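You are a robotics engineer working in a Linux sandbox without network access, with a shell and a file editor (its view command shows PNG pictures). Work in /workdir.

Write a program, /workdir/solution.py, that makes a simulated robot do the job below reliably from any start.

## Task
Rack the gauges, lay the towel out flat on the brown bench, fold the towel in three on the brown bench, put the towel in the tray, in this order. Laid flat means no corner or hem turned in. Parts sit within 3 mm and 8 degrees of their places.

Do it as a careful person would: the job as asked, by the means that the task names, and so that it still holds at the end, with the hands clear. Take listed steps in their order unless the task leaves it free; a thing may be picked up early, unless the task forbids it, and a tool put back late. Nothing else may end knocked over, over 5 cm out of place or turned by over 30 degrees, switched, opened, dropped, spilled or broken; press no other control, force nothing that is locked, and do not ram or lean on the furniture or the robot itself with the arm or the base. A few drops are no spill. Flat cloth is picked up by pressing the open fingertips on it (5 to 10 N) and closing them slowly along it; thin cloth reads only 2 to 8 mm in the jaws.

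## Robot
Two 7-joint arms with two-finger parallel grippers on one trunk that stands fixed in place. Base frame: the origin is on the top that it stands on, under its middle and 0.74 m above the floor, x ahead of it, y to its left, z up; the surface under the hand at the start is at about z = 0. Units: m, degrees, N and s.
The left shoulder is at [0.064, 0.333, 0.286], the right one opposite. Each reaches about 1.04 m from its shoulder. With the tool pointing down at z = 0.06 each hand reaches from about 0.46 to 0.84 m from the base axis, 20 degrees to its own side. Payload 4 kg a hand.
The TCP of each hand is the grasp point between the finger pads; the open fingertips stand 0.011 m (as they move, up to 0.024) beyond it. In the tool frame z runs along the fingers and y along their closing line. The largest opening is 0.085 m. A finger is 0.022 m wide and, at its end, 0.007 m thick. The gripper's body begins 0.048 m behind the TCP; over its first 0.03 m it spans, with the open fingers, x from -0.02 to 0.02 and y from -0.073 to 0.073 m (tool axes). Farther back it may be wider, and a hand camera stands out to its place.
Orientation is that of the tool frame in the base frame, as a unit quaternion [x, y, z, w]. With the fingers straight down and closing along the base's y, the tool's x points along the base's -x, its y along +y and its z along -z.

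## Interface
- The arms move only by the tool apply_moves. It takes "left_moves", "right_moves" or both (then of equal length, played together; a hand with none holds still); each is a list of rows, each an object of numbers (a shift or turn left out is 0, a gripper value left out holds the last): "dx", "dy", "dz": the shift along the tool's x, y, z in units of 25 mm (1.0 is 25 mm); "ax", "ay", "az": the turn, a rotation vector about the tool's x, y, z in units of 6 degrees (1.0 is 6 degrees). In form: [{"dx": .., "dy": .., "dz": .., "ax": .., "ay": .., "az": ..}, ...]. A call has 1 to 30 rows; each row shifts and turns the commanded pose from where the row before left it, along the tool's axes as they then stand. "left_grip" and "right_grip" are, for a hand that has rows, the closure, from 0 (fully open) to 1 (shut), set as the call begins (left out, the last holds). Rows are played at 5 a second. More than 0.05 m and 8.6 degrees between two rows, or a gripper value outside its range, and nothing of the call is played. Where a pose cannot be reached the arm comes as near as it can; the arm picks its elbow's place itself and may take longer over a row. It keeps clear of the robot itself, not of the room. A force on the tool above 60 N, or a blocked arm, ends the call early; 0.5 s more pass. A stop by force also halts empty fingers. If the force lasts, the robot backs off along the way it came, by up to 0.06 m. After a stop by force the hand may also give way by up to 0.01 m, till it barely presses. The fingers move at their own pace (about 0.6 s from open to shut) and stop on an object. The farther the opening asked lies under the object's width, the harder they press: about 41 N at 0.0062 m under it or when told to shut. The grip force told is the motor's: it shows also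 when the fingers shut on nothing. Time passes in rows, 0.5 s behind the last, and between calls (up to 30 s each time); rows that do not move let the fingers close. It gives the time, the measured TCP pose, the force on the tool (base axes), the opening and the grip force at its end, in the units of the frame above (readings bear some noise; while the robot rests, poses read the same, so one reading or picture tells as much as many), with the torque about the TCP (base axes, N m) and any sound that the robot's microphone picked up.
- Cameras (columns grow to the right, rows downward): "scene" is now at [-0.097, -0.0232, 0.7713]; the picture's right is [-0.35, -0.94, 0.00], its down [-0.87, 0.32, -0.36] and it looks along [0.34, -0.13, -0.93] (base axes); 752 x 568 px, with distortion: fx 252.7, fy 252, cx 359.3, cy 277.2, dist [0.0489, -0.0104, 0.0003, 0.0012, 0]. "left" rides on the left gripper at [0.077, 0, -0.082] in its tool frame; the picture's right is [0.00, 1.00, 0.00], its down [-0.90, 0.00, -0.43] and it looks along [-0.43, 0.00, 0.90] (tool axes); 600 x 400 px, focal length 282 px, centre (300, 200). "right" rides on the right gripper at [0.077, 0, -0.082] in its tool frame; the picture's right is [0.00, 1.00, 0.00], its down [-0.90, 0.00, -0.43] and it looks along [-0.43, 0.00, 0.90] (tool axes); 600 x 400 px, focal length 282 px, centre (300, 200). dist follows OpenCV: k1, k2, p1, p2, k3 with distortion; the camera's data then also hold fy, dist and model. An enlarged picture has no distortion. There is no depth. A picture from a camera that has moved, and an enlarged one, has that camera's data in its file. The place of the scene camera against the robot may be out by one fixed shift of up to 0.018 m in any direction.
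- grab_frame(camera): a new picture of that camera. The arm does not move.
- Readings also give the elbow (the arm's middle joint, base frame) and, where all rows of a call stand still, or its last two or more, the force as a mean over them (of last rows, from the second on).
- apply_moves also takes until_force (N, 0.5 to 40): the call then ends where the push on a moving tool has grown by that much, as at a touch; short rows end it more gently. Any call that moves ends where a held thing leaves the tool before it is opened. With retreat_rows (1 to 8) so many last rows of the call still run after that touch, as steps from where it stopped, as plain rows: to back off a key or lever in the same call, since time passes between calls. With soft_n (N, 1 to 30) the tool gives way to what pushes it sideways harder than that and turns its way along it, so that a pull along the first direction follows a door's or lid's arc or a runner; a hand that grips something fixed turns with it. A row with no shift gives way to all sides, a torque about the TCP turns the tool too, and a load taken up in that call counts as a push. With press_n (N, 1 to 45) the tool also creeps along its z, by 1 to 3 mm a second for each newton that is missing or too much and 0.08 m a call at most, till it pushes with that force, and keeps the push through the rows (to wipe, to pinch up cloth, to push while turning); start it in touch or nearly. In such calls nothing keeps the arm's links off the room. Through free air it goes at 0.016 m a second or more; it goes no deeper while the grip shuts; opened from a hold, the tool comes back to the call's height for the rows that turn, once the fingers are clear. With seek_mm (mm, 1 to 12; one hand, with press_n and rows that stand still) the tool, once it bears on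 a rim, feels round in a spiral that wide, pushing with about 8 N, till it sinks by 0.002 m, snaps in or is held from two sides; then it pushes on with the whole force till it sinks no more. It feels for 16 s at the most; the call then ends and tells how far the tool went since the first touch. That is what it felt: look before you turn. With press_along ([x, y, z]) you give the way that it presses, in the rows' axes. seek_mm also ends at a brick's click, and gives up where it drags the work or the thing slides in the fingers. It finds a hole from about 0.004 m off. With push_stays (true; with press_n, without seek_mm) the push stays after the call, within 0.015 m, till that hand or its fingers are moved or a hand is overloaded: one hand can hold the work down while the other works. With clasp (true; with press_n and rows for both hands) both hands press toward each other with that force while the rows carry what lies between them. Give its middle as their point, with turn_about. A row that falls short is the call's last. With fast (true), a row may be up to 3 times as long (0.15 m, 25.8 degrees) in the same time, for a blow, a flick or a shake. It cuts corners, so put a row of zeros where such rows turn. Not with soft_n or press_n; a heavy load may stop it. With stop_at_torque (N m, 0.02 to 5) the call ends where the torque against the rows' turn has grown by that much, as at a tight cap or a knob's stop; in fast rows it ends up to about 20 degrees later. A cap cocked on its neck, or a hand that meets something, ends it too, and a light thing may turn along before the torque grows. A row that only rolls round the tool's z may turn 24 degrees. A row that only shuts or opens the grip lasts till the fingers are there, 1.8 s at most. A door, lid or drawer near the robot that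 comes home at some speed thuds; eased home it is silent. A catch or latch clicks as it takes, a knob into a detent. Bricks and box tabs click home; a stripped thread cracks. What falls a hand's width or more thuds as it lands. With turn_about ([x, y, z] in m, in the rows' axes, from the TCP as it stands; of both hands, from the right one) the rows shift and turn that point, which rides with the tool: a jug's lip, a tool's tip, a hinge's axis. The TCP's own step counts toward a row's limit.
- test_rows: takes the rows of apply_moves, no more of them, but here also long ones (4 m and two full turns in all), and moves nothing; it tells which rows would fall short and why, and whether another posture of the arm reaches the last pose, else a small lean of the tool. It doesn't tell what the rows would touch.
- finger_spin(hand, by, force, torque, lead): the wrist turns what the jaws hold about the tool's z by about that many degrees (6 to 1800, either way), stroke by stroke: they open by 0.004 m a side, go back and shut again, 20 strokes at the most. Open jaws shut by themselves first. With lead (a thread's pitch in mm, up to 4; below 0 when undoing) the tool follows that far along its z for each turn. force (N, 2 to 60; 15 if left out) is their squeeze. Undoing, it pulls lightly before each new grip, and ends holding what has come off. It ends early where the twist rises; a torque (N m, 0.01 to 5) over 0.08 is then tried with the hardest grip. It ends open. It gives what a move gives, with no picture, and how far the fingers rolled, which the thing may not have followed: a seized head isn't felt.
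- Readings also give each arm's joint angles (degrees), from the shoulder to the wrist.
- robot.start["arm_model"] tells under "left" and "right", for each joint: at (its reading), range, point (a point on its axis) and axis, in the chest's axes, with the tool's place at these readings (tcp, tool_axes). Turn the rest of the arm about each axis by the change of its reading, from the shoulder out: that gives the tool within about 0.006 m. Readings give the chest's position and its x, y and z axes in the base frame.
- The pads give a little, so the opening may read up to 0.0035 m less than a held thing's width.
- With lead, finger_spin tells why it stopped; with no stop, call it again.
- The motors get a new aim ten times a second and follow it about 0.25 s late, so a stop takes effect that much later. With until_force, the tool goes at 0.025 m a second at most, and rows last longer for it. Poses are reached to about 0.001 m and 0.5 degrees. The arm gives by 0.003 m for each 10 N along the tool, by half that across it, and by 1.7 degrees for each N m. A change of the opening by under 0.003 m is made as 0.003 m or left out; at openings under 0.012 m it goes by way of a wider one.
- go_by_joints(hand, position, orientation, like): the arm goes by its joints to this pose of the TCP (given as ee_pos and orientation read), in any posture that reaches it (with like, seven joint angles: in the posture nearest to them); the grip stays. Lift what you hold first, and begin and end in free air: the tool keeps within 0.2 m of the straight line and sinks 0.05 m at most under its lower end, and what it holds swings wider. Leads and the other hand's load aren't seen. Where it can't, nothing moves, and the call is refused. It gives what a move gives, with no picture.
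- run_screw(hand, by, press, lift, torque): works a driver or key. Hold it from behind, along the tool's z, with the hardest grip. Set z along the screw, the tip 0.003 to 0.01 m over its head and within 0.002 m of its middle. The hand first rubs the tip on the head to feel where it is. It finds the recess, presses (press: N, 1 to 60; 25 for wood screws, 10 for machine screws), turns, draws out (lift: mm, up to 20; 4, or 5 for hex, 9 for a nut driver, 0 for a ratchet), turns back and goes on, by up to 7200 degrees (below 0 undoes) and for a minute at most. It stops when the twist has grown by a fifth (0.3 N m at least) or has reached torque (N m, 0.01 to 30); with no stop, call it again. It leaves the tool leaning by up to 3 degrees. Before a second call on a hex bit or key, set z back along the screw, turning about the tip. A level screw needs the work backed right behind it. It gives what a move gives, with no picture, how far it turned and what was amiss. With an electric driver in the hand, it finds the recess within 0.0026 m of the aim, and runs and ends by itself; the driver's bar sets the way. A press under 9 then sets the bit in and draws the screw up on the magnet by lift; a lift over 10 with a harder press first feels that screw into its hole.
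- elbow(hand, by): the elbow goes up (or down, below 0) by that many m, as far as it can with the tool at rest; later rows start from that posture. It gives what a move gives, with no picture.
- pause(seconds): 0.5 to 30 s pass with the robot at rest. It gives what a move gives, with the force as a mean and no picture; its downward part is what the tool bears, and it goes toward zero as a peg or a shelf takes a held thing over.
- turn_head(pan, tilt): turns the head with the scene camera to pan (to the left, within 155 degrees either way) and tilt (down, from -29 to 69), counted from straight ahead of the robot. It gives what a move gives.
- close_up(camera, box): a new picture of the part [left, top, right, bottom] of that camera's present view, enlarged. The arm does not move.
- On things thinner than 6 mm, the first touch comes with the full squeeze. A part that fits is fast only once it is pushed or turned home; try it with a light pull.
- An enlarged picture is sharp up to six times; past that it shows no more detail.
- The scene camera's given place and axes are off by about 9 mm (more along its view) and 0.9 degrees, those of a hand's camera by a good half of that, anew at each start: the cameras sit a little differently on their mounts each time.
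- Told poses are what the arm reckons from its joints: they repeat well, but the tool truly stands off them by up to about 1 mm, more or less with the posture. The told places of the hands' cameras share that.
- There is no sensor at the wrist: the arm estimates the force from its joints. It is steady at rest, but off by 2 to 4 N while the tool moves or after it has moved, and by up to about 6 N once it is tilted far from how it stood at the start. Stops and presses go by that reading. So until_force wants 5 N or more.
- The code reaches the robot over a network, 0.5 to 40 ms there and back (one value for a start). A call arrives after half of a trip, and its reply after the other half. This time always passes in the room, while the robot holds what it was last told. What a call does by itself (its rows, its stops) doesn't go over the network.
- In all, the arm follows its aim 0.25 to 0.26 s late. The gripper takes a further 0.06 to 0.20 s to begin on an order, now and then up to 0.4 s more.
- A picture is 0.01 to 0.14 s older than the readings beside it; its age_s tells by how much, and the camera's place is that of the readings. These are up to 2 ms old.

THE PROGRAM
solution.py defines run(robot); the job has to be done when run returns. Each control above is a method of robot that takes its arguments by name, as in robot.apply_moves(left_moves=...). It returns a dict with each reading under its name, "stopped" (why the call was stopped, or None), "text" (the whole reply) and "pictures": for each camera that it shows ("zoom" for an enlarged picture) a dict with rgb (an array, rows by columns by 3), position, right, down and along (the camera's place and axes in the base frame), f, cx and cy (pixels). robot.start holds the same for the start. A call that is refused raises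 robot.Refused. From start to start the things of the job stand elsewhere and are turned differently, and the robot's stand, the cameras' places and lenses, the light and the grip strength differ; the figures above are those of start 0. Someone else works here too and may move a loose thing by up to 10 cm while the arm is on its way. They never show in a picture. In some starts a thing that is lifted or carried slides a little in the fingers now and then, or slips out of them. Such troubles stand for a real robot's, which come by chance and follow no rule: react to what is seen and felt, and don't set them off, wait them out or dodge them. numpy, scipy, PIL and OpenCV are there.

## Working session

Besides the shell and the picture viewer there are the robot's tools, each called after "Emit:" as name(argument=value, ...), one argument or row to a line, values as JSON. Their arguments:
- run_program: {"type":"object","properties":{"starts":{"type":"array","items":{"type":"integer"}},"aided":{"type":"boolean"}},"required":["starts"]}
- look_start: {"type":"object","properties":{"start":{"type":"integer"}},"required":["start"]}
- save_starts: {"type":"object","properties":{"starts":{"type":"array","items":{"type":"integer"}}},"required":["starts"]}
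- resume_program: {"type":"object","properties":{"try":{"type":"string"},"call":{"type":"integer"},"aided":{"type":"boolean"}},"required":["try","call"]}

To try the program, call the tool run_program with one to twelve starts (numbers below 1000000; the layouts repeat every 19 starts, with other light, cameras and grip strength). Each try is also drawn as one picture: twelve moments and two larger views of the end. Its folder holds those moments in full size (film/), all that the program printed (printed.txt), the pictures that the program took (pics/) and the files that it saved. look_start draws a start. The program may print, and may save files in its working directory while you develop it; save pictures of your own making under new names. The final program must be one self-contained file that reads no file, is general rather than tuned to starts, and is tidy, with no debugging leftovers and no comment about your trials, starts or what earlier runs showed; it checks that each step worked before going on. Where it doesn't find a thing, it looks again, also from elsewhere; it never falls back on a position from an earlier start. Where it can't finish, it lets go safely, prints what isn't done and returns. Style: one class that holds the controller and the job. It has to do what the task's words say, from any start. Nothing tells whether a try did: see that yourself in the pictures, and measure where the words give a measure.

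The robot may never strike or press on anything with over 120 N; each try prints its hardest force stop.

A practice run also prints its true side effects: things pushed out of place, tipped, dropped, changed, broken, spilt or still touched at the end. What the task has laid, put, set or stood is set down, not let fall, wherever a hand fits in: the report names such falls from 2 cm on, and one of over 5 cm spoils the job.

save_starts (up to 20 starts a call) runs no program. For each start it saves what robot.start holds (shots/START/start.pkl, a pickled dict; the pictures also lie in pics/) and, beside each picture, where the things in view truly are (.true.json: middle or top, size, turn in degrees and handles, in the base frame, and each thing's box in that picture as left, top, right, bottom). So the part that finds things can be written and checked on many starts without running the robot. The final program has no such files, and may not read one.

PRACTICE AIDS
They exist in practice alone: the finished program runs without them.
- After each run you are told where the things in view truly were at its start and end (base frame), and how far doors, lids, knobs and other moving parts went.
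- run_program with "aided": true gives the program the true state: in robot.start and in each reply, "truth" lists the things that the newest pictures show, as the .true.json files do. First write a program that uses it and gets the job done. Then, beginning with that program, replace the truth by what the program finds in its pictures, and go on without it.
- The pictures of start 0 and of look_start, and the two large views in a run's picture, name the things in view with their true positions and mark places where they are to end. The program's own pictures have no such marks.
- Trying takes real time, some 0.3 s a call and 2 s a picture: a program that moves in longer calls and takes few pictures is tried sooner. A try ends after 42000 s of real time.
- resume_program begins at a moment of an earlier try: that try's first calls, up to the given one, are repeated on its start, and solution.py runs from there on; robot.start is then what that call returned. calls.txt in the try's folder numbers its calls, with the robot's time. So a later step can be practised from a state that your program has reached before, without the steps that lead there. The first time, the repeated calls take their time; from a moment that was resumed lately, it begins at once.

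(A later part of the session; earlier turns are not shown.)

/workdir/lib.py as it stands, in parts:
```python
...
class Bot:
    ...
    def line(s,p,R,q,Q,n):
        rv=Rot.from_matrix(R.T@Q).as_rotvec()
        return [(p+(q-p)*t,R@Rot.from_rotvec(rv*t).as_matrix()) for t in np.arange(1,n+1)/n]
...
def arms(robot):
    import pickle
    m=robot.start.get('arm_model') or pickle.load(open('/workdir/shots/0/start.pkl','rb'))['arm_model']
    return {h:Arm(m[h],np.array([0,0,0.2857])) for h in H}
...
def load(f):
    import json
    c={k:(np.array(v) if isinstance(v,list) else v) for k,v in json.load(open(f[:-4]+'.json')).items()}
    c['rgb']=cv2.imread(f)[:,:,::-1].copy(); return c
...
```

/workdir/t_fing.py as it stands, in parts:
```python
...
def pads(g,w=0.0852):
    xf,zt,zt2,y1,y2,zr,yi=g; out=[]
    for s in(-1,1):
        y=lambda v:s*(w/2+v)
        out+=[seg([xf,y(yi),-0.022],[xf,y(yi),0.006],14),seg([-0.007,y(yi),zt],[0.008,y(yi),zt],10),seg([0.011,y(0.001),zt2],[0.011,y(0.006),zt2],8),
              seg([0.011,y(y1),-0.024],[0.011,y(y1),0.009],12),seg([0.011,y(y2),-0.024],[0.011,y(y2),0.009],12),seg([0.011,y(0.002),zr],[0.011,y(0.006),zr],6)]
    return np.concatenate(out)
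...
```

View /workdir/v/a.png

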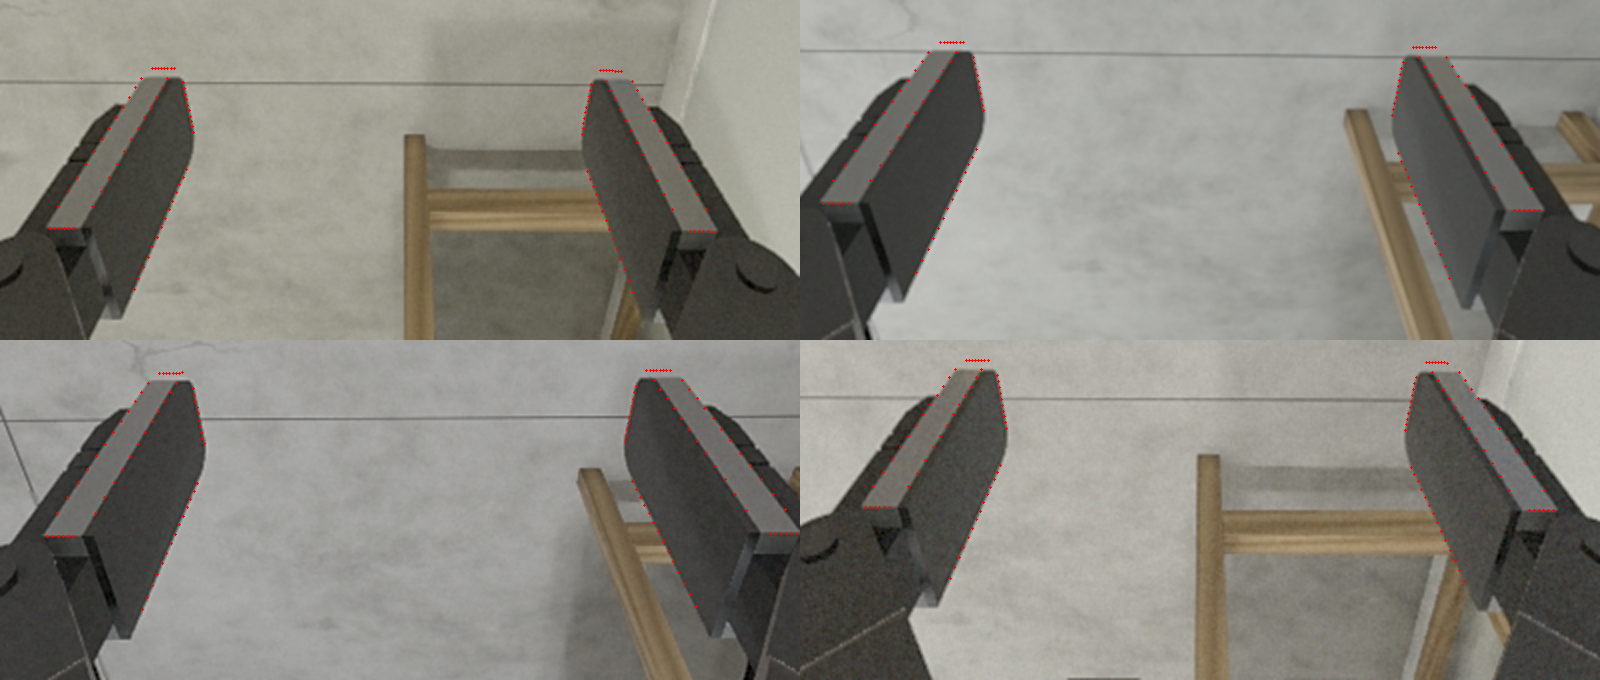

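```bash
cd /workdir; mkdir -p src; cat > src/00_head.py <<'EOF'
"""Rack the plug gauges, lay the towel flat, fold it in three and put it in the tray.

Lengths are in metres and angles in radians, in the base frame unless a name says otherwise.
A pose is a pair (position, rotation matrix) of a hand's TCP.
"""
from itertools import combinations, product
from types import SimpleNamespace as Record

import cv2
import numpy as np
from scipy import ndimage
from scipy.spatial.transform import Rotation

HANDS = ("left", "right")
OTHER = {"left": "right", "right": "left"}
DEG = np.pi / 180
UP = np.array([0.0, 0.0, 1.0])

# The robot.
OPENING = 0.085
TIP = 0.024                 # the shut fingertips stand this far beyond the TCP
CAMERA_PLACE = np.array([0.077, 0.0, -0.0817])
CAMERA_AXES = np.array([[0.0, 1.0, 0.0], [-0.9028, 0.0, -0.4301], [-0.4301, 0.0, 0.9028]])
MOUNT_SPREAD = np.array([0.004, 0.004, 0.007, 0.006, 0.006, 0.006])
TRAVEL_HEIGHT = 0.15

# The things.
GAUGES = {"red": 0.016, "green": 0.020, "blue": 0.024, "white": 0.028, "orange": 0.032, "black": 0.039}
GAUGE_HEIGHT, PLUG_HEIGHT, HANDLE_RADIUS = 0.06, 0.018, 0.006
RACK_SIZE, RACK_HEIGHT = np.array([0.29, 0.075]), 0.02
TRAY_SIZE, TRAY_HEIGHT = np.array([0.35, 0.22]), 0.035
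TOWEL_SIZE = np.array([0.39, 0.28])

# The grid of the top views of the bench: its first cell, its shape and its cell size.
MAP = Record(origin=np.array([-0.3, -1.0]), shape=(600, 1000), cell=0.002)


class Job:
    """The controller of the two arms and the job that it does with them."""

    def __init__(self, robot):
        self.robot = robot
        self.state = dict(robot.start)
        self.random = np.random.default_rng(0)
        self.shoulder, self.aim, self.mount, self.balance = {}, {}, {}, {}
        for hand in HANDS:
            model = robot.start["arm_model"][hand]
            points = np.array(model["point"]) + self.state["chest position"]
            self.shoulder[hand] = np.r_[points[0, :2], points[1, 2]]
            self.upper_arm = np.linalg.norm(points[3] - points[1])
            self.forearm = np.linalg.norm(points[5] - points[3])
            self.hand_length = np.linalg.norm(np.subtract(model["tcp"], model["point"][5]))
            self.aim[hand] = self.pose(hand)
        self.bench = self.rack = self.tray = None
        self.gauges = {}
        self.racked = set()

EOF
cat > src/10_geometry.py <<'EOF'
    # ------------------------------------------------------------------ geometry

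    @staticmethod
    def unit(angle):
        return np.stack([np.cos(angle), np.sin(angle)], -1)

    @staticmethod
    def bearing(vector):
        return np.arctan2(vector[..., 1], vector[..., 0])

    @staticmethod
    def wrap(angle):
        return (angle + np.pi) % (2 * np.pi) - np.pi

    @staticmethod
    def at(xy, z):
        xy = np.asarray(xy, float)[..., :2]
        shape = np.broadcast_shapes(xy.shape[:-1], np.shape(z))
        return np.concatenate([np.broadcast_to(xy, shape + (2,)), np.broadcast_to(z, shape)[..., None]], -1)

    @staticmethod
    def turn(axis, angle):
        """Rotation matrices about the x (0), y (1) or z (2) axis."""
        i, j = (axis + 1) % 3, (axis + 2) % 3
        matrix = np.zeros(np.shape(angle) + (3, 3))
        matrix[..., axis, axis] = 1
        matrix[..., i, i] = matrix[..., j, j] = np.cos(angle)
        matrix[..., j, i] = np.sin(angle)
        matrix[..., i, j] = -np.sin(angle)
        return matrix

    def attitude(self, heading, tilt=0.0):
        """Fingers down with the camera toward heading, then swung toward heading about the closing line."""
        return self.turn(2, heading) @ self.turn(1, -np.asarray(tilt)) @ np.diag([1.0, -1.0, -1.0])

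    def corners(self, box):
        """The corners, anticlockwise, of a box given by its centre, angle and size."""
        signs = np.array([[1, -1], [1, 1], [-1, 1], [-1, -1]])
        return box.centre + (signs * box.size / 2) @ self.turn(2, box.angle)[:2, :2].T

    def outside(self, box, points):
        """How far points lie outside a box, seen from above; negative inside it."""
        local = np.abs((points[..., :2] - box.centre) @ self.turn(2, box.angle)[:2, :2]) - box.size / 2
        return np.linalg.norm(np.maximum(local, 0), axis=-1) + np.minimum(local.max(-1), 0)

    @staticmethod
    def box_around(points):
        centre, size, angle = cv2.minAreaRect(np.float32(points))
        if size[0] < size[1]:
            size, angle = size[::-1], angle + 90
        return Record(centre=np.array(centre), size=np.array(size), angle=angle * DEG)

    # ------------------------------------------------------------------ model of the arms

    def posture(self, hand, position, rotation):
        """The elbow-up joint angles (swing, shoulder, elbow, forearm roll, wrist, tool roll) for poses."""
        wrist = position - self.hand_length * rotation[..., 2] - self.shoulder[hand]
        a, b = self.upper_arm, self.forearm
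        elbow = np.arccos(np.clip(((wrist ** 2).sum(-1) - a * a - b * b) / (2 * a * b), -1, 1))
        lift = (np.arctan2(np.hypot(wrist[..., 0], wrist[..., 1]), wrist[..., 2])
                - np.arctan2(b * np.sin(elbow), a + b * np.cos(elbow)))
        swing = self.bearing(wrist)
        frame = self.turn(2, swing) @ self.turn(1, lift + elbow)
        rest = np.swapaxes(frame, -1, -2) @ rotation * [-1, -1, 1]
        roll = self.bearing(rest[..., 2])
        bend = np.arccos(np.clip(rest[..., 2, 2], -1, 1))
        spin = np.arctan2(rest[..., 2, 1], -rest[..., 2, 0])
        return np.stack([swing, lift, elbow, roll, bend, spin], -1)

    def placed(self, hand, joints):
        """The pose and the elbow's place for such joint angles."""
        swing, lift, elbow, roll, bend, spin = np.moveaxis(joints, -1, 0)
        upper = self.turn(2, swing) @ self.turn(1, lift)
        fore = upper @ self.turn(1, elbow)
        rotation = fore @ self.turn(2, roll) @ self.turn(1, bend) @ self.turn(2, spin) * [-1, -1, 1]
        joint = self.shoulder[hand] + self.upper_arm * upper[..., 2]
        return joint + self.forearm * fore[..., 2] + self.hand_length * rotation[..., 2], rotation, joint

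    def slack(self, hand, position, rotation):
        """The angle left to the nearest joint limit or singular posture; negative out of reach."""
        swing, lift, elbow, roll, bend, spin = np.moveaxis(self.posture(hand, position, rotation), -1, 0) / DEG
        return DEG * np.min([150 - np.abs(swing), 115 - lift, elbow - 14, 142 - elbow, 100 - np.abs(roll),
                             bend - 10, 113 - bend, 168 - np.abs(spin)], 0)

    def balls(self, hand, position, rotation, opening=0.05):
        """Balls (x, y, z, radius) that cover the moving arm, and those that cover its hand."""
        elbow = self.placed(hand, self.posture(hand, position, rotation))[2][..., None, :]
        wrist = (position - self.hand_length * rotation[..., 2])[..., None, :]
        share = np.linspace(0, 1, 7)[1:, None]
        arm = np.concatenate([self.shoulder[hand] + (elbow - self.shoulder[hand]) * share,
                              elbow + (wrist - elbow) * share], -2)
        half = opening / 2
        local = [[0, 0, z, 0.048] for z in (-0.25, -0.19, -0.135, -0.095)] + [[-0.04, 0, -0.09, 0.025]]
        for side in (-1, 1):
            local += [[0, side * (half + 0.002), 0.012, 0.011], [0, side * (half + 0.004), -0.006, 0.013],
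                      [0, side * (half + 0.009), -0.028, 0.017], [0, side * (half / 2 + 0.03), -0.055, 0.022],
                      [0.082, side * 0.025, -0.095, 0.026]]
        local = np.array(local)
        centres = position[..., None, :] + local[:, :3] @ np.swapaxes(rotation, -1, -2)
        return (np.concatenate([arm, np.full(arm.shape[:-1] + (1,), 0.052)], -1),
                np.concatenate([centres, np.broadcast_to(local[:, 3:], centres.shape[:-1] + (1,))], -1))

    def fixed_balls(self):
        """Balls that cover the trunk, the head's mast and the columns under the shoulders."""
        balls = [[0, 0, 0.02, 0.068], [0, 0, 0.07, 0.06], [0.05, 0, 0.11, 0.035]]
        balls += [[-0.09 * share, 0, 0.13 + 0.65 * share, 0.045] for share in np.linspace(0, 1, 12)]
        balls += [[*self.shoulder[hand][:2], z, 0.052] for hand in HANDS for z in (0.02, 0.07, 0.12, 0.17, 0.22)]
        return np.array(balls + [[*self.shoulder[hand], 0.065] for hand in HANDS])

    @staticmethod
    def gap(first, second):
        apart = np.linalg.norm(first[..., :, None, :3] - second[..., None, :, :3], axis=-1)
        return (apart - first[..., :, None, 3] - second[..., None, :, 3]).min((-1, -2))

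    def clearance(self, hand, position, rotation, opening=0.05, other=None):
        """The gap between an arm and the rest of the robot, with the other hand at other or where it is."""
        arm, tool = self.balls(hand, position, rotation, opening)
        rest = np.concatenate(self.balls(OTHER[hand], *(other or self.aim[OTHER[hand]])), -2)
        moving = np.concatenate([arm[..., 2:, :], tool], -2)
        return np.min([self.gap(moving, self.fixed_balls()), self.gap(moving, rest),
                       self.gap(tool, arm[..., :4, :])], 0)

    def overhang(self, hand, position, rotation):
        """How far an arm stands out beyond the bench, where a wall may be."""
        balls = np.concatenate(self.balls(hand, position, rotation), -2)
        return (self.outside(self.bench, balls) + balls[..., 3]).max(-1)

EOF
cat > src/20_motion.py <<'EOF'
    # ------------------------------------------------------------------ moving

    def call(self, control, **arguments):
        reply = getattr(self.robot, control)(**arguments)
        self.state.update(reply)
        return reply

    def pose(self, hand):
        return np.array(self.state[hand + "_ee_pos"]), Rotation.from_quat(self.state[hand + "_orientation"]).as_matrix()

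    def force(self, hand):
        return np.array(self.state[hand + "_contact_force"])

    def width(self, hand):
        return self.state[hand + "_width"]

    def rows(self, hand, path):
        rows, (position, rotation) = [], self.aim[hand]
        for next_position, next_rotation in path:
            shift = rotation.T @ (next_position - position) / 0.025
            turn = Rotation.from_matrix(rotation.T @ next_rotation).as_rotvec(degrees=True) / 6
            rows.append(dict(zip(("dx", "dy", "dz", "ax", "ay", "az"), map(float, (*shift, *turn)))))
            position, rotation = next_position, next_rotation
        return rows

    def resample(self, paths, step, angle):
        """Equally long paths from the present aims through the same poses, in rows of at most step and angle."""
        paths = {hand: [self.aim[hand], *path] for hand, path in paths.items()}
        places = {hand: np.array([pose[0] for pose in path]) for hand, path in paths.items()}
        turns = {hand: Rotation.from_matrix([pose[1] for pose in path]) for hand, path in paths.items()}
        legs = {hand: (turns[hand][:-1].inv() * turns[hand][1:]).as_rotvec() for hand in paths}
        need = np.max([np.maximum(np.linalg.norm(np.diff(places[hand], axis=0), axis=1) / step,
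                                  np.linalg.norm(legs[hand], axis=1) / angle) for hand in paths], 0)
        marks = np.r_[0, np.cumsum(need + 1e-6)]
        index = np.interp(np.linspace(0, marks[-1], int(np.ceil(marks[-1])) + 1)[1:], marks, np.arange(len(marks)))
        leg = np.minimum(index.astype(int), len(need) - 1)
        share = (index - leg)[:, None]
        return {hand: list(zip(places[hand][leg] * (1 - share) + places[hand][leg + 1] * share,
                               (turns[hand][leg] * Rotation.from_rotvec(legs[hand][leg] * share)).as_matrix()))
                for hand in paths}

    def follow(self, paths, step=0.047, opening=None, **options):
        """Move hands through lists of poses together. Tells whether they got to the end."""
        pace = 2 if options.get("fast") else 1
        paths = self.resample(paths, step * pace, 8.3 * DEG * pace)
        for first in range(0, len(next(iter(paths.values()))), 30):
            part = {hand: path[first:first + 30] for hand, path in paths.items()}
            if not self.play(part, opening, **options):
                return False
        return True

    def play(self, paths, opening=None, **options):
        """One call of apply_moves, with one row for each pose; keeps track of the commanded poses."""
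        for hand, path in paths.items():
            options[hand + "_moves"] = self.rows(hand, path)
            if opening is not None:
                options[hand + "_grip"] = float(np.clip(1 - opening / OPENING, 0, 1))
        reply = self.call("apply_moves", **options)
        done = not reply["stopped"] and "out of reach" not in reply["text"]
        for hand, path in paths.items():
            position, rotation = self.pose(hand)
            on_course = np.linalg.norm(position - path[-1][0]) < 0.012
            yielding = "press_n" in options or "soft_n" in options
            self.aim[hand] = path[-1] if done and on_course and not yielding else (position, rotation)
        return done

    def hold(self, hands, rows=1, opening=None, **options):
        return self.play({hand: [self.aim[hand]] * rows for hand in hands}, opening, **options)

    def shift(self, hands, offset, **options):
        return self.follow({hand: [(self.aim[hand][0] + offset, self.aim[hand][1])] for hand in hands}, **options)

    def would_reach(self, hand, path):
        path = self.resample({hand: path}, 0.15, 30 * DEG)[hand][:30]
        return "fall short" not in self.robot.test_rows(**{hand + "_moves": self.rows(hand, path)})["text"]

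    def arc(self, hand, start, end, count=16):
        """Poses between two poses along which the joints turn evenly, without a dip."""
        share = np.linspace(0, 1, count + 1)[1:]
        first, last = self.posture(hand, *start), self.posture(hand, *end)
        positions, rotations, _ = self.placed(hand, first + (last - first) * share[:, None])
        positions[:, 2] = np.maximum(positions[:, 2], start[0][2] + (end[0][2] - start[0][2]) * share)
        return [*zip(positions[:-1], rotations[:-1]), end]

    def rest_pose(self, hand):
        return self.at(self.shoulder[hand][:2] + [0.33, 0.0], 0.26), self.attitude(0.0, 10 * DEG)

    def route(self, hand, start, end, other=None):
        """The clearest of a few ways between two poses in free air, and its gap to the robot."""
        best = None
        for vias in ([], [self.outward(hand, start)], [self.outward(hand, end)],
                     [self.outward(hand, start), self.outward(hand, end)]):
            stops = [start, *vias, end]
            path = [pose for a, b in zip(stops, stops[1:]) for pose in self.arc(hand, a, b, 48 // (len(stops) - 1))]
            positions, rotations = map(np.array, zip(*path))
            gaps = self.clearance(hand, positions, rotations, other=other)
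            if best is None or gaps.min() > best[1] + 0.003:
                best = path, gaps.min()
            if best[1] > min(0.02, min(gaps[0], gaps[-1]) - 0.003):
                break
        return best

    def outward(self, hand, pose):
        """A roomy pose near the given one."""
        swing, *_, spin = self.posture(hand, *pose)
        swing = np.clip(swing, -40 * DEG, 40 * DEG)
        return self.at(self.shoulder[hand][:2] + 0.36 * self.unit(swing), 0.2), self.attitude(swing - spin)

    def travel(self, goals, opening=None, fast=True):
        """Take hands through free air to their goals, together where they keep clear of each other."""
        paths = {hand: self.route(hand, self.aim[hand], goal, goals.get(OTHER[hand]))[0]
                 for hand, goal in goals.items()}
        if len(goals) == 2:
            left, right = (tuple(map(np.array, zip(*paths[hand]))) for hand in HANDS)
            gaps = self.clearance("left", *left, other=right)
            if gaps.min() < min(0.02, min(gaps[0], gaps[-1]) - 0.003):
                order = sorted(HANDS, key=lambda hand: -self.route(hand, self.aim[hand], goals[hand])[1])
                for hand in order:
                    self.travel({hand: goals[hand]}, opening, fast)
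                return
        if not self.follow(paths, opening=opening, **({"fast": True} if fast else {})):
            for hand, goal in goals.items():
                self.jump(hand, goal)

    def jump(self, hand, goal):
        """Go by the joints to a pose in free air, into the elbow-up posture."""
        swing, lift, elbow, roll, bend, spin = self.posture(hand, *goal) / DEG
        side = 1 if hand == "left" else -1
        self.call("go_by_joints", hand=hand, position=goal[0].tolist(),
                  orientation=Rotation.from_matrix(goal[1]).as_quat().tolist(),
                  like=[float(angle) for angle in (-side * swing, lift, 0, elbow, side * roll, bend, side * spin)])
        self.aim[hand] = self.pose(hand)

EOF
cat > src/30_camera.py <<'EOF'
    # ------------------------------------------------------------------ cameras

    def picture(self, camera, box=None):
        """A new picture with its camera's data, corrected for the mount of a hand's camera."""
        if box is None:
            raw = self.call("grab_frame", camera=camera)["pictures"][camera]
        else:
            raw = self.call("close_up", camera=camera, box=[int(edge) for edge in box])["pictures"]["zoom"]
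        return self.develop(camera, raw)

    def develop(self, camera, raw):
        rgb, axes = raw["rgb"], np.array([raw["right"], raw["down"], raw["along"]])
        lens = np.array([[raw["f"], 0, raw["cx"] - 0.5], [0, raw.get("fy", raw["f"]), raw["cy"] - 0.5], [0, 0, 1]])
        if "dist" in raw:
            rgb = cv2.undistort(rgb, lens, np.array(raw["dist"], float))
        mount = self.mount.get(camera, np.zeros(6))
        position = raw["position"] + mount[:3] @ axes
        matrix = lens @ Rotation.from_rotvec(mount[3:]).as_matrix().T @ axes
        view = Record(camera=camera, rgb=rgb, position=position, matrix=matrix, focal=raw["f"],
                      log=np.log(rgb.astype(np.float32) + 12))
        view.free = self.free_of_robot(view)
        return view

    @staticmethod
    def pixels(view, points):
        rays = (points - view.position) @ view.matrix.T
        return rays[..., :2] / np.maximum(rays[..., 2:], 1e-3)

    @staticmethod
    def ground(view, pixels, z):
        rays = np.concatenate([pixels, np.ones_like(pixels[..., :1])], -1) @ np.linalg.inv(view.matrix).T
        return view.position + rays * (z - view.position[2]) / rays[..., 2:]

    def free_of_robot(self, view):
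        """The pixels that the robot doesn't cover."""
        free = np.ones(view.rgb.shape[:2], np.uint8)
        balls = [self.fixed_balls()]
        for hand in HANDS:
            position, rotation = self.pose(hand)
            arm, tool = self.balls(hand, position, rotation, self.width(hand))
            balls.append(arm[:8])
            if hand != view.camera:
                balls += [arm[8:], tool]
                continue
            half, tip = self.width(hand) / 2, 0.013 + 0.013 * np.sqrt(max(0, 1 - (self.width(hand) / OPENING) ** 2))
            for side, (outer, front) in product((-1, 1), ((0.010, tip), (0.018, tip - 0.02), (0.05, tip - 0.045))):
                block = np.array(list(product((-0.012, 0.015), side * (half + np.array([-0.001, outer])),
                                              (front, -0.05))))
                cv2.fillConvexPoly(free, cv2.convexHull(np.int32(self.pixels(view, position + block @ rotation.T))), 0)
        for ball in np.concatenate(balls):
            if (ball[:3] - view.position) @ view.matrix[2] > 1.5 * ball[3]:
                shell = ball[:3] + 1.08 * ball[3] * self.shell()
                cv2.fillConvexPoly(free, cv2.convexHull(np.int32(self.pixels(view, shell).clip(-3e4, 3e4))), 0)
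        return free

    def shell(self):
        """Points spread evenly over a unit sphere."""
        z = np.linspace(-1, 1, 60)
        return self.at(np.sqrt(1 - z * z)[:, None] * self.unit(2.4 * np.arange(60)), z)

    def close_look(self, hand, points, margin=1.3):
        """An enlarged picture of the part of the hand's view that shows these points."""
        position, rotation = self.pose(hand)
        raw = self.robot.start["pictures"].get(hand) or {"f": 281.5}
        local = ((np.reshape(points, (-1, 3)) - position) @ rotation - CAMERA_PLACE) @ CAMERA_AXES.T
        local -= self.mount[hand][:3]
        pixels = local[:, :2] / np.maximum(local[:, 2:], 0.02) * raw["f"] + [300, 200]
        half = np.clip((np.ptp(pixels, axis=0) / [600, 400]).max() * margin, 0.2, 1) * np.array([300, 200])
        centre = np.clip((pixels.min(0) + pixels.max(0)) / 2, half, [600, 400] - half)
        return self.picture(hand, None if half[0] > 270 else [*(centre - half), *(centre + half)])

    def top_view(self, view, image, z, grid=MAP):
        """An image of a view, redrawn on the level plane at z; rows run along x and columns along y."""
        plane = np.array([[0, grid.cell, grid.origin[0]], [grid.cell, 0, grid.origin[1]], [0, 0, z]])
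        plane[:, 2] -= view.position
        warp = view.matrix @ plane
        top = cv2.warpPerspective(image, warp, grid.shape[::-1], flags=cv2.INTER_LINEAR | cv2.WARP_INVERSE_MAP)
        depth = warp[2, 0] * np.arange(grid.shape[1]) + warp[2, 1] * np.arange(grid.shape[0])[:, None] + warp[2, 2]
        top[depth < 0.05] = 0
        return top

    @staticmethod
    def cells(mask, grid=MAP):
        return grid.origin + np.argwhere(mask) * grid.cell

    @staticmethod
    def strokes(line, count):
        """A straight line between two points, as count short strokes."""
        points = np.linspace(*np.array(line, float), count + 1)
        return np.stack([points[:-1], points[1:]], -2)

    @staticmethod
    def contrast(image, strokes, reach, free=None):
        """How strong an edge the image has along strokes, given in pixels, for each row of them."""
        middle, along = strokes.mean(-2), strokes[..., 1, :] - strokes[..., 0, :]
        normal = along[..., ::-1] * [1, -1] / (np.linalg.norm(along, axis=-1, keepdims=True) + 1e-9)
        first, second = (cv2.remap(image, np.float32(middle + side * reach * normal), None, cv2.INTER_LINEAR,
                                   borderMode=cv2.BORDER_REPLICATE) for side in (1, -1))
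        strength = np.sqrt(np.linalg.norm(first - second, axis=-1) + 0.02)
        if free is not None:
            strength = np.where(cv2.remap(free, np.float32(middle), None, cv2.INTER_NEAREST) > 0, strength, 0.35)
        return strength.mean(-1)

    def search(self, score, start, spread, reaches, count=300):
        """The parameters that score best, by a random search that narrows as the edges are taken sharper."""
        mean, spread = np.array(start, float), np.array(spread, float)
        cover = np.diag(spread ** 2)
        for index, reach in enumerate(reaches):
            trials = self.random.multivariate_normal(mean, cover, count * (1 if index else 5))
            scores = score(trials, reach) - 0.0004 * (((trials - start) / spread) ** 2).sum(1)
            best = trials[np.argsort(-scores)[:count // 15]]
            mean, cover = best.mean(0), 1.6 * np.cov(best.T) + 2e-5 * np.diag(spread ** 2)
        return mean, scores.max()

    def fit_outline(self, views, outline, start, spread, coarse):
        """Fit an outline, a function from parameters and a view to strokes in space, to the views' edges."""
        def score(trials, reach):
            return np.mean([self.contrast(cv2.GaussianBlur(view.log, (0, 0), 0.6 * reach),
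                                          self.pixels(view, outline(trials, view)), reach, view.free)
                            for view in views], 0)

        return self.search(score, start, spread, [*np.geomspace(coarse, 1.2, 5), 1.2, 1.2, 1.2])

    def calibrate(self, hand):
        """Find how a hand's camera truly sits on its mount from where it sees the open finger pads."""
        view = self.picture(hand)
        edges = []
        for side in (-1, 1):
            def point(x, y, z):
                return [x, side * (self.width(hand) / 2 + y), z]
            edges += [self.strokes([point(*a), point(*b)], count) for a, b, count in PAD_EDGES]
        edges = (np.concatenate(edges) - CAMERA_PLACE) @ CAMERA_AXES.T

        def score(trials, reach):
            local = edges - trials[:, None, None, :3]
            local -= np.cross(trials[:, None, None, 3:], local)
            return self.contrast(cv2.GaussianBlur(view.log, (0, 0), 0.6 * reach),
                                 local[..., :2] / local[..., 2:] * view.focal + [299.5, 199.5], reach)

        self.mount[hand], _ = self.search(score, np.zeros(6), MOUNT_SPREAD, (5, 4, 3, 2, 2, 1.3, 1.3, 1, 1, 1, 1, 1), 450)

    def viewpoint(self, hand, target, height, swing=None):
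        """A pose from which the hand's camera, about so high up, has the target well clear of the fingers."""
        offset = target[:2] - self.shoulder[hand][:2]
        swing = self.bearing(offset) if swing is None else swing
        distance = np.linalg.norm(offset)
        radii = np.arange(0.25, 0.75, 0.02)
        tilts = np.arctan2(distance - radii, height) + 14 * DEG
        rotations = self.attitude(np.full(len(radii), swing), tilts)
        positions = self.at(self.shoulder[hand][:2] + radii[:, None] * self.unit(swing), height) - rotations @ CAMERA_PLACE
        cost = (np.abs(radii - distance) + 5 * np.maximum(0, 4 * DEG - self.slack(hand, positions, rotations))
                + 20 * np.maximum(0, 0.02 - self.clearance(hand, positions, rotations, OPENING))
                + 2 * np.maximum(0, self.overhang(hand, positions, rotations) - 0.02))
        return positions[cost.argmin()], rotations[cost.argmin()]

EOF
cat >> src/00_head.py <<'EOF'
EOF
python3 - <<'EOF'
s=open('/workdir/src/00_head.py').read()
s=s.replace("TRAVEL_HEIGHT = 0.15\n","""TRAVEL_HEIGHT = 0.15
# The edges of an open finger pad that its camera sees: two ends (tool axes, y from the pad's face), and a weight.
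PAD_EDGES = (((-0.0108, 0.0, -0.022), (-0.0108, 0.0, 0.005), 14), ((-0.007, 0.0, 0.0111), (0.006, 0.0, 0.0111), 10),
             ((0.011, 0.001, 0.009), (0.011, 0.006, 0.009), 8), ((0.011, 0.0014, -0.024), (0.011, 0.0014, 0.007), 12),
             ((0.011, 0.0066, -0.024), (0.011, 0.0066, 0.007), 12), ((0.011, 0.002, -0.0265), (0.011, 0.006, -0.0265), 6))
""")
open('/workdir/src/00_head.py','w').write(s)
EOF
cat > src/99_tail.py <<'EOF'

def run(robot):
    Job(robot).run()
EOF
cat > build.sh <<'EOF'
#!/bin/bash
cd /workdir; cat src/*.py > job.py; python3 -c "import job"
EOF
chmod +x build.sh; ./build.sh
cat > dev.py <<'EOF'
import sys,os,time,pickle,copy
sys.path.insert(0,'/workdir')
from job import *
import job
np.set_printoptions(precision=4,suppress=True,linewidth=200)
class Dev(Job):
    verbose=False
    def __init__(s,robot):
        s.T0=time.time(); s.k=0; s.ncall=0
        super().__init__(robot)
    def log(s,*a): print('[%.0fs w%.0f]'%(s.state['time_s'],time.time()-s.T0),*a,flush=True)
    def call(s,control,**k):
        r=super().call(control,**k)
        if control=='apply_moves':
            txt=[l for l in r['text'].split('\n') if 'reach' in l or 'sound' in l or 'heard' in l]
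            if txt or (r['stopped'] and 'as was asked' not in r['stopped']): s.log('!!',r['stopped'],txt)
        return r
    def develop(s,camera,raw):
        v=super().develop(camera,raw)
        s.k+=1
        if s.save:
            st={k:x for k,x in s.state.items() if k!='pictures'}
            r=dict(raw); r['rgb']=cv2.imencode('.png',raw['rgb'])[1]
            pickle.dump(dict(camera=camera,raw=r,state=st,who=sys._getframe(2).f_code.co_name+'/'+sys._getframe(3).f_code.co_name,
                mem=s.memory()),open('v%03d.pkl'%s.k,'wb'))
        return v
    save=True
    def memory(s): return {k:x for k,x in s.__dict__.items() if k not in('robot','state','random','T0','k')}
    def thing(s,name):
        for t in s.state.get('truth') or []:
            if t['name'].startswith(name): return t
class Fake:
    Refused=KeyError
    def __init__(s,start): s.start=start
def offline(f,cls=None):
    d=pickle.load(open(f,'rb')); d['raw']['rgb']=cv2.imdecode(d['raw']['rgb'],1)
    st=pickle.load(open('/workdir/shots/0/start.pkl','rb'))
    j=(cls or Dev)(Fake(st)); j.save=False; j.__dict__.update(d['mem']); j.state=d['state']; j.save=False
    return j,d
def loadview(j,f):
    d=pickle.load(open(f,'rb')); d['raw']['rgb']=cv2.imdecode(d['raw']['rgb'],1)
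    j.state=d['state']; return j.develop(d['camera'],d['raw'])
EOF
cat > solution.py <<'EOF'
import sys; sys.path.insert(0,'/workdir')
from dev import *
def run(robot):
    j=Dev(robot)
    b=j.thing('brown bench'); j.bench=Record(centre=np.array(b['top'][:2]),size=np.array(b['size']),angle=b['yaw']*DEG)
    for h in HANDS: j.jump(h,j.rest_pose(h)); j.log(h,j.state[h+'_joint angles'],j.posture(h,*j.pose(h))/DEG)
    j.call('turn_head',pan=0,tilt=69); j.picture('scene')
    for h in HANDS: j.calibrate(h); j.log(h,j.mount[h])
    for sw in (0,-45,45):
        goals={}
        for h in HANDS:
            g=j.viewpoint(h,j.shoulder[h][:2]+0.32*j.unit(sw*DEG),0.42)
            if j.outside(j.bench,g[0])<-0.1 or sw==0: goals[h]=g
            else: goals[h]=j.rest_pose(h)
        j.travel(goals); j.log(sw,[(j.pose(h)[0],np.abs(j.pose(h)[0]-goals[h][0]).max().round(4),j.state[h+'_joint angles']) for h in HANDS])
        for h in HANDS: j.picture(h)
    j.travel({h:j.rest_pose(h) for h in HANDS})
    T=[t for t in j.state['truth'] if 'gauge' in t['name']]
    for t,hd in zip(T[::2],(0,90,-90)):
        c=np.array(t['centre'])
        ok=[h for h in HANDS if 0.3<np.linalg.norm(c[:2]-j.shoulder[h][:2])<0.6 and c[0]>0.2]
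        if not ok: continue
        h=min(ok,key=lambda h:np.linalg.norm(c[:2]-j.shoulder[h][:2]))
        if h!=j.__dict__.get('last',h): j.travel({j.last:j.rest_pose(j.last)})
        j.last=h
        j.travel({h:(j.at(c,0.11),j.attitude(hd*DEG+j.bearing(c[:2]-j.shoulder[h][:2])))})
        j.close_look(h,[j.at(c,0)-[.02,.02,0],j.at(c,0.06)+[.02,.02,0]]); j.log(t['name'],h,j.pose(h)[0]-j.aim[h][0])
    j.log('done')
EOF
```

```text
(no output)
```

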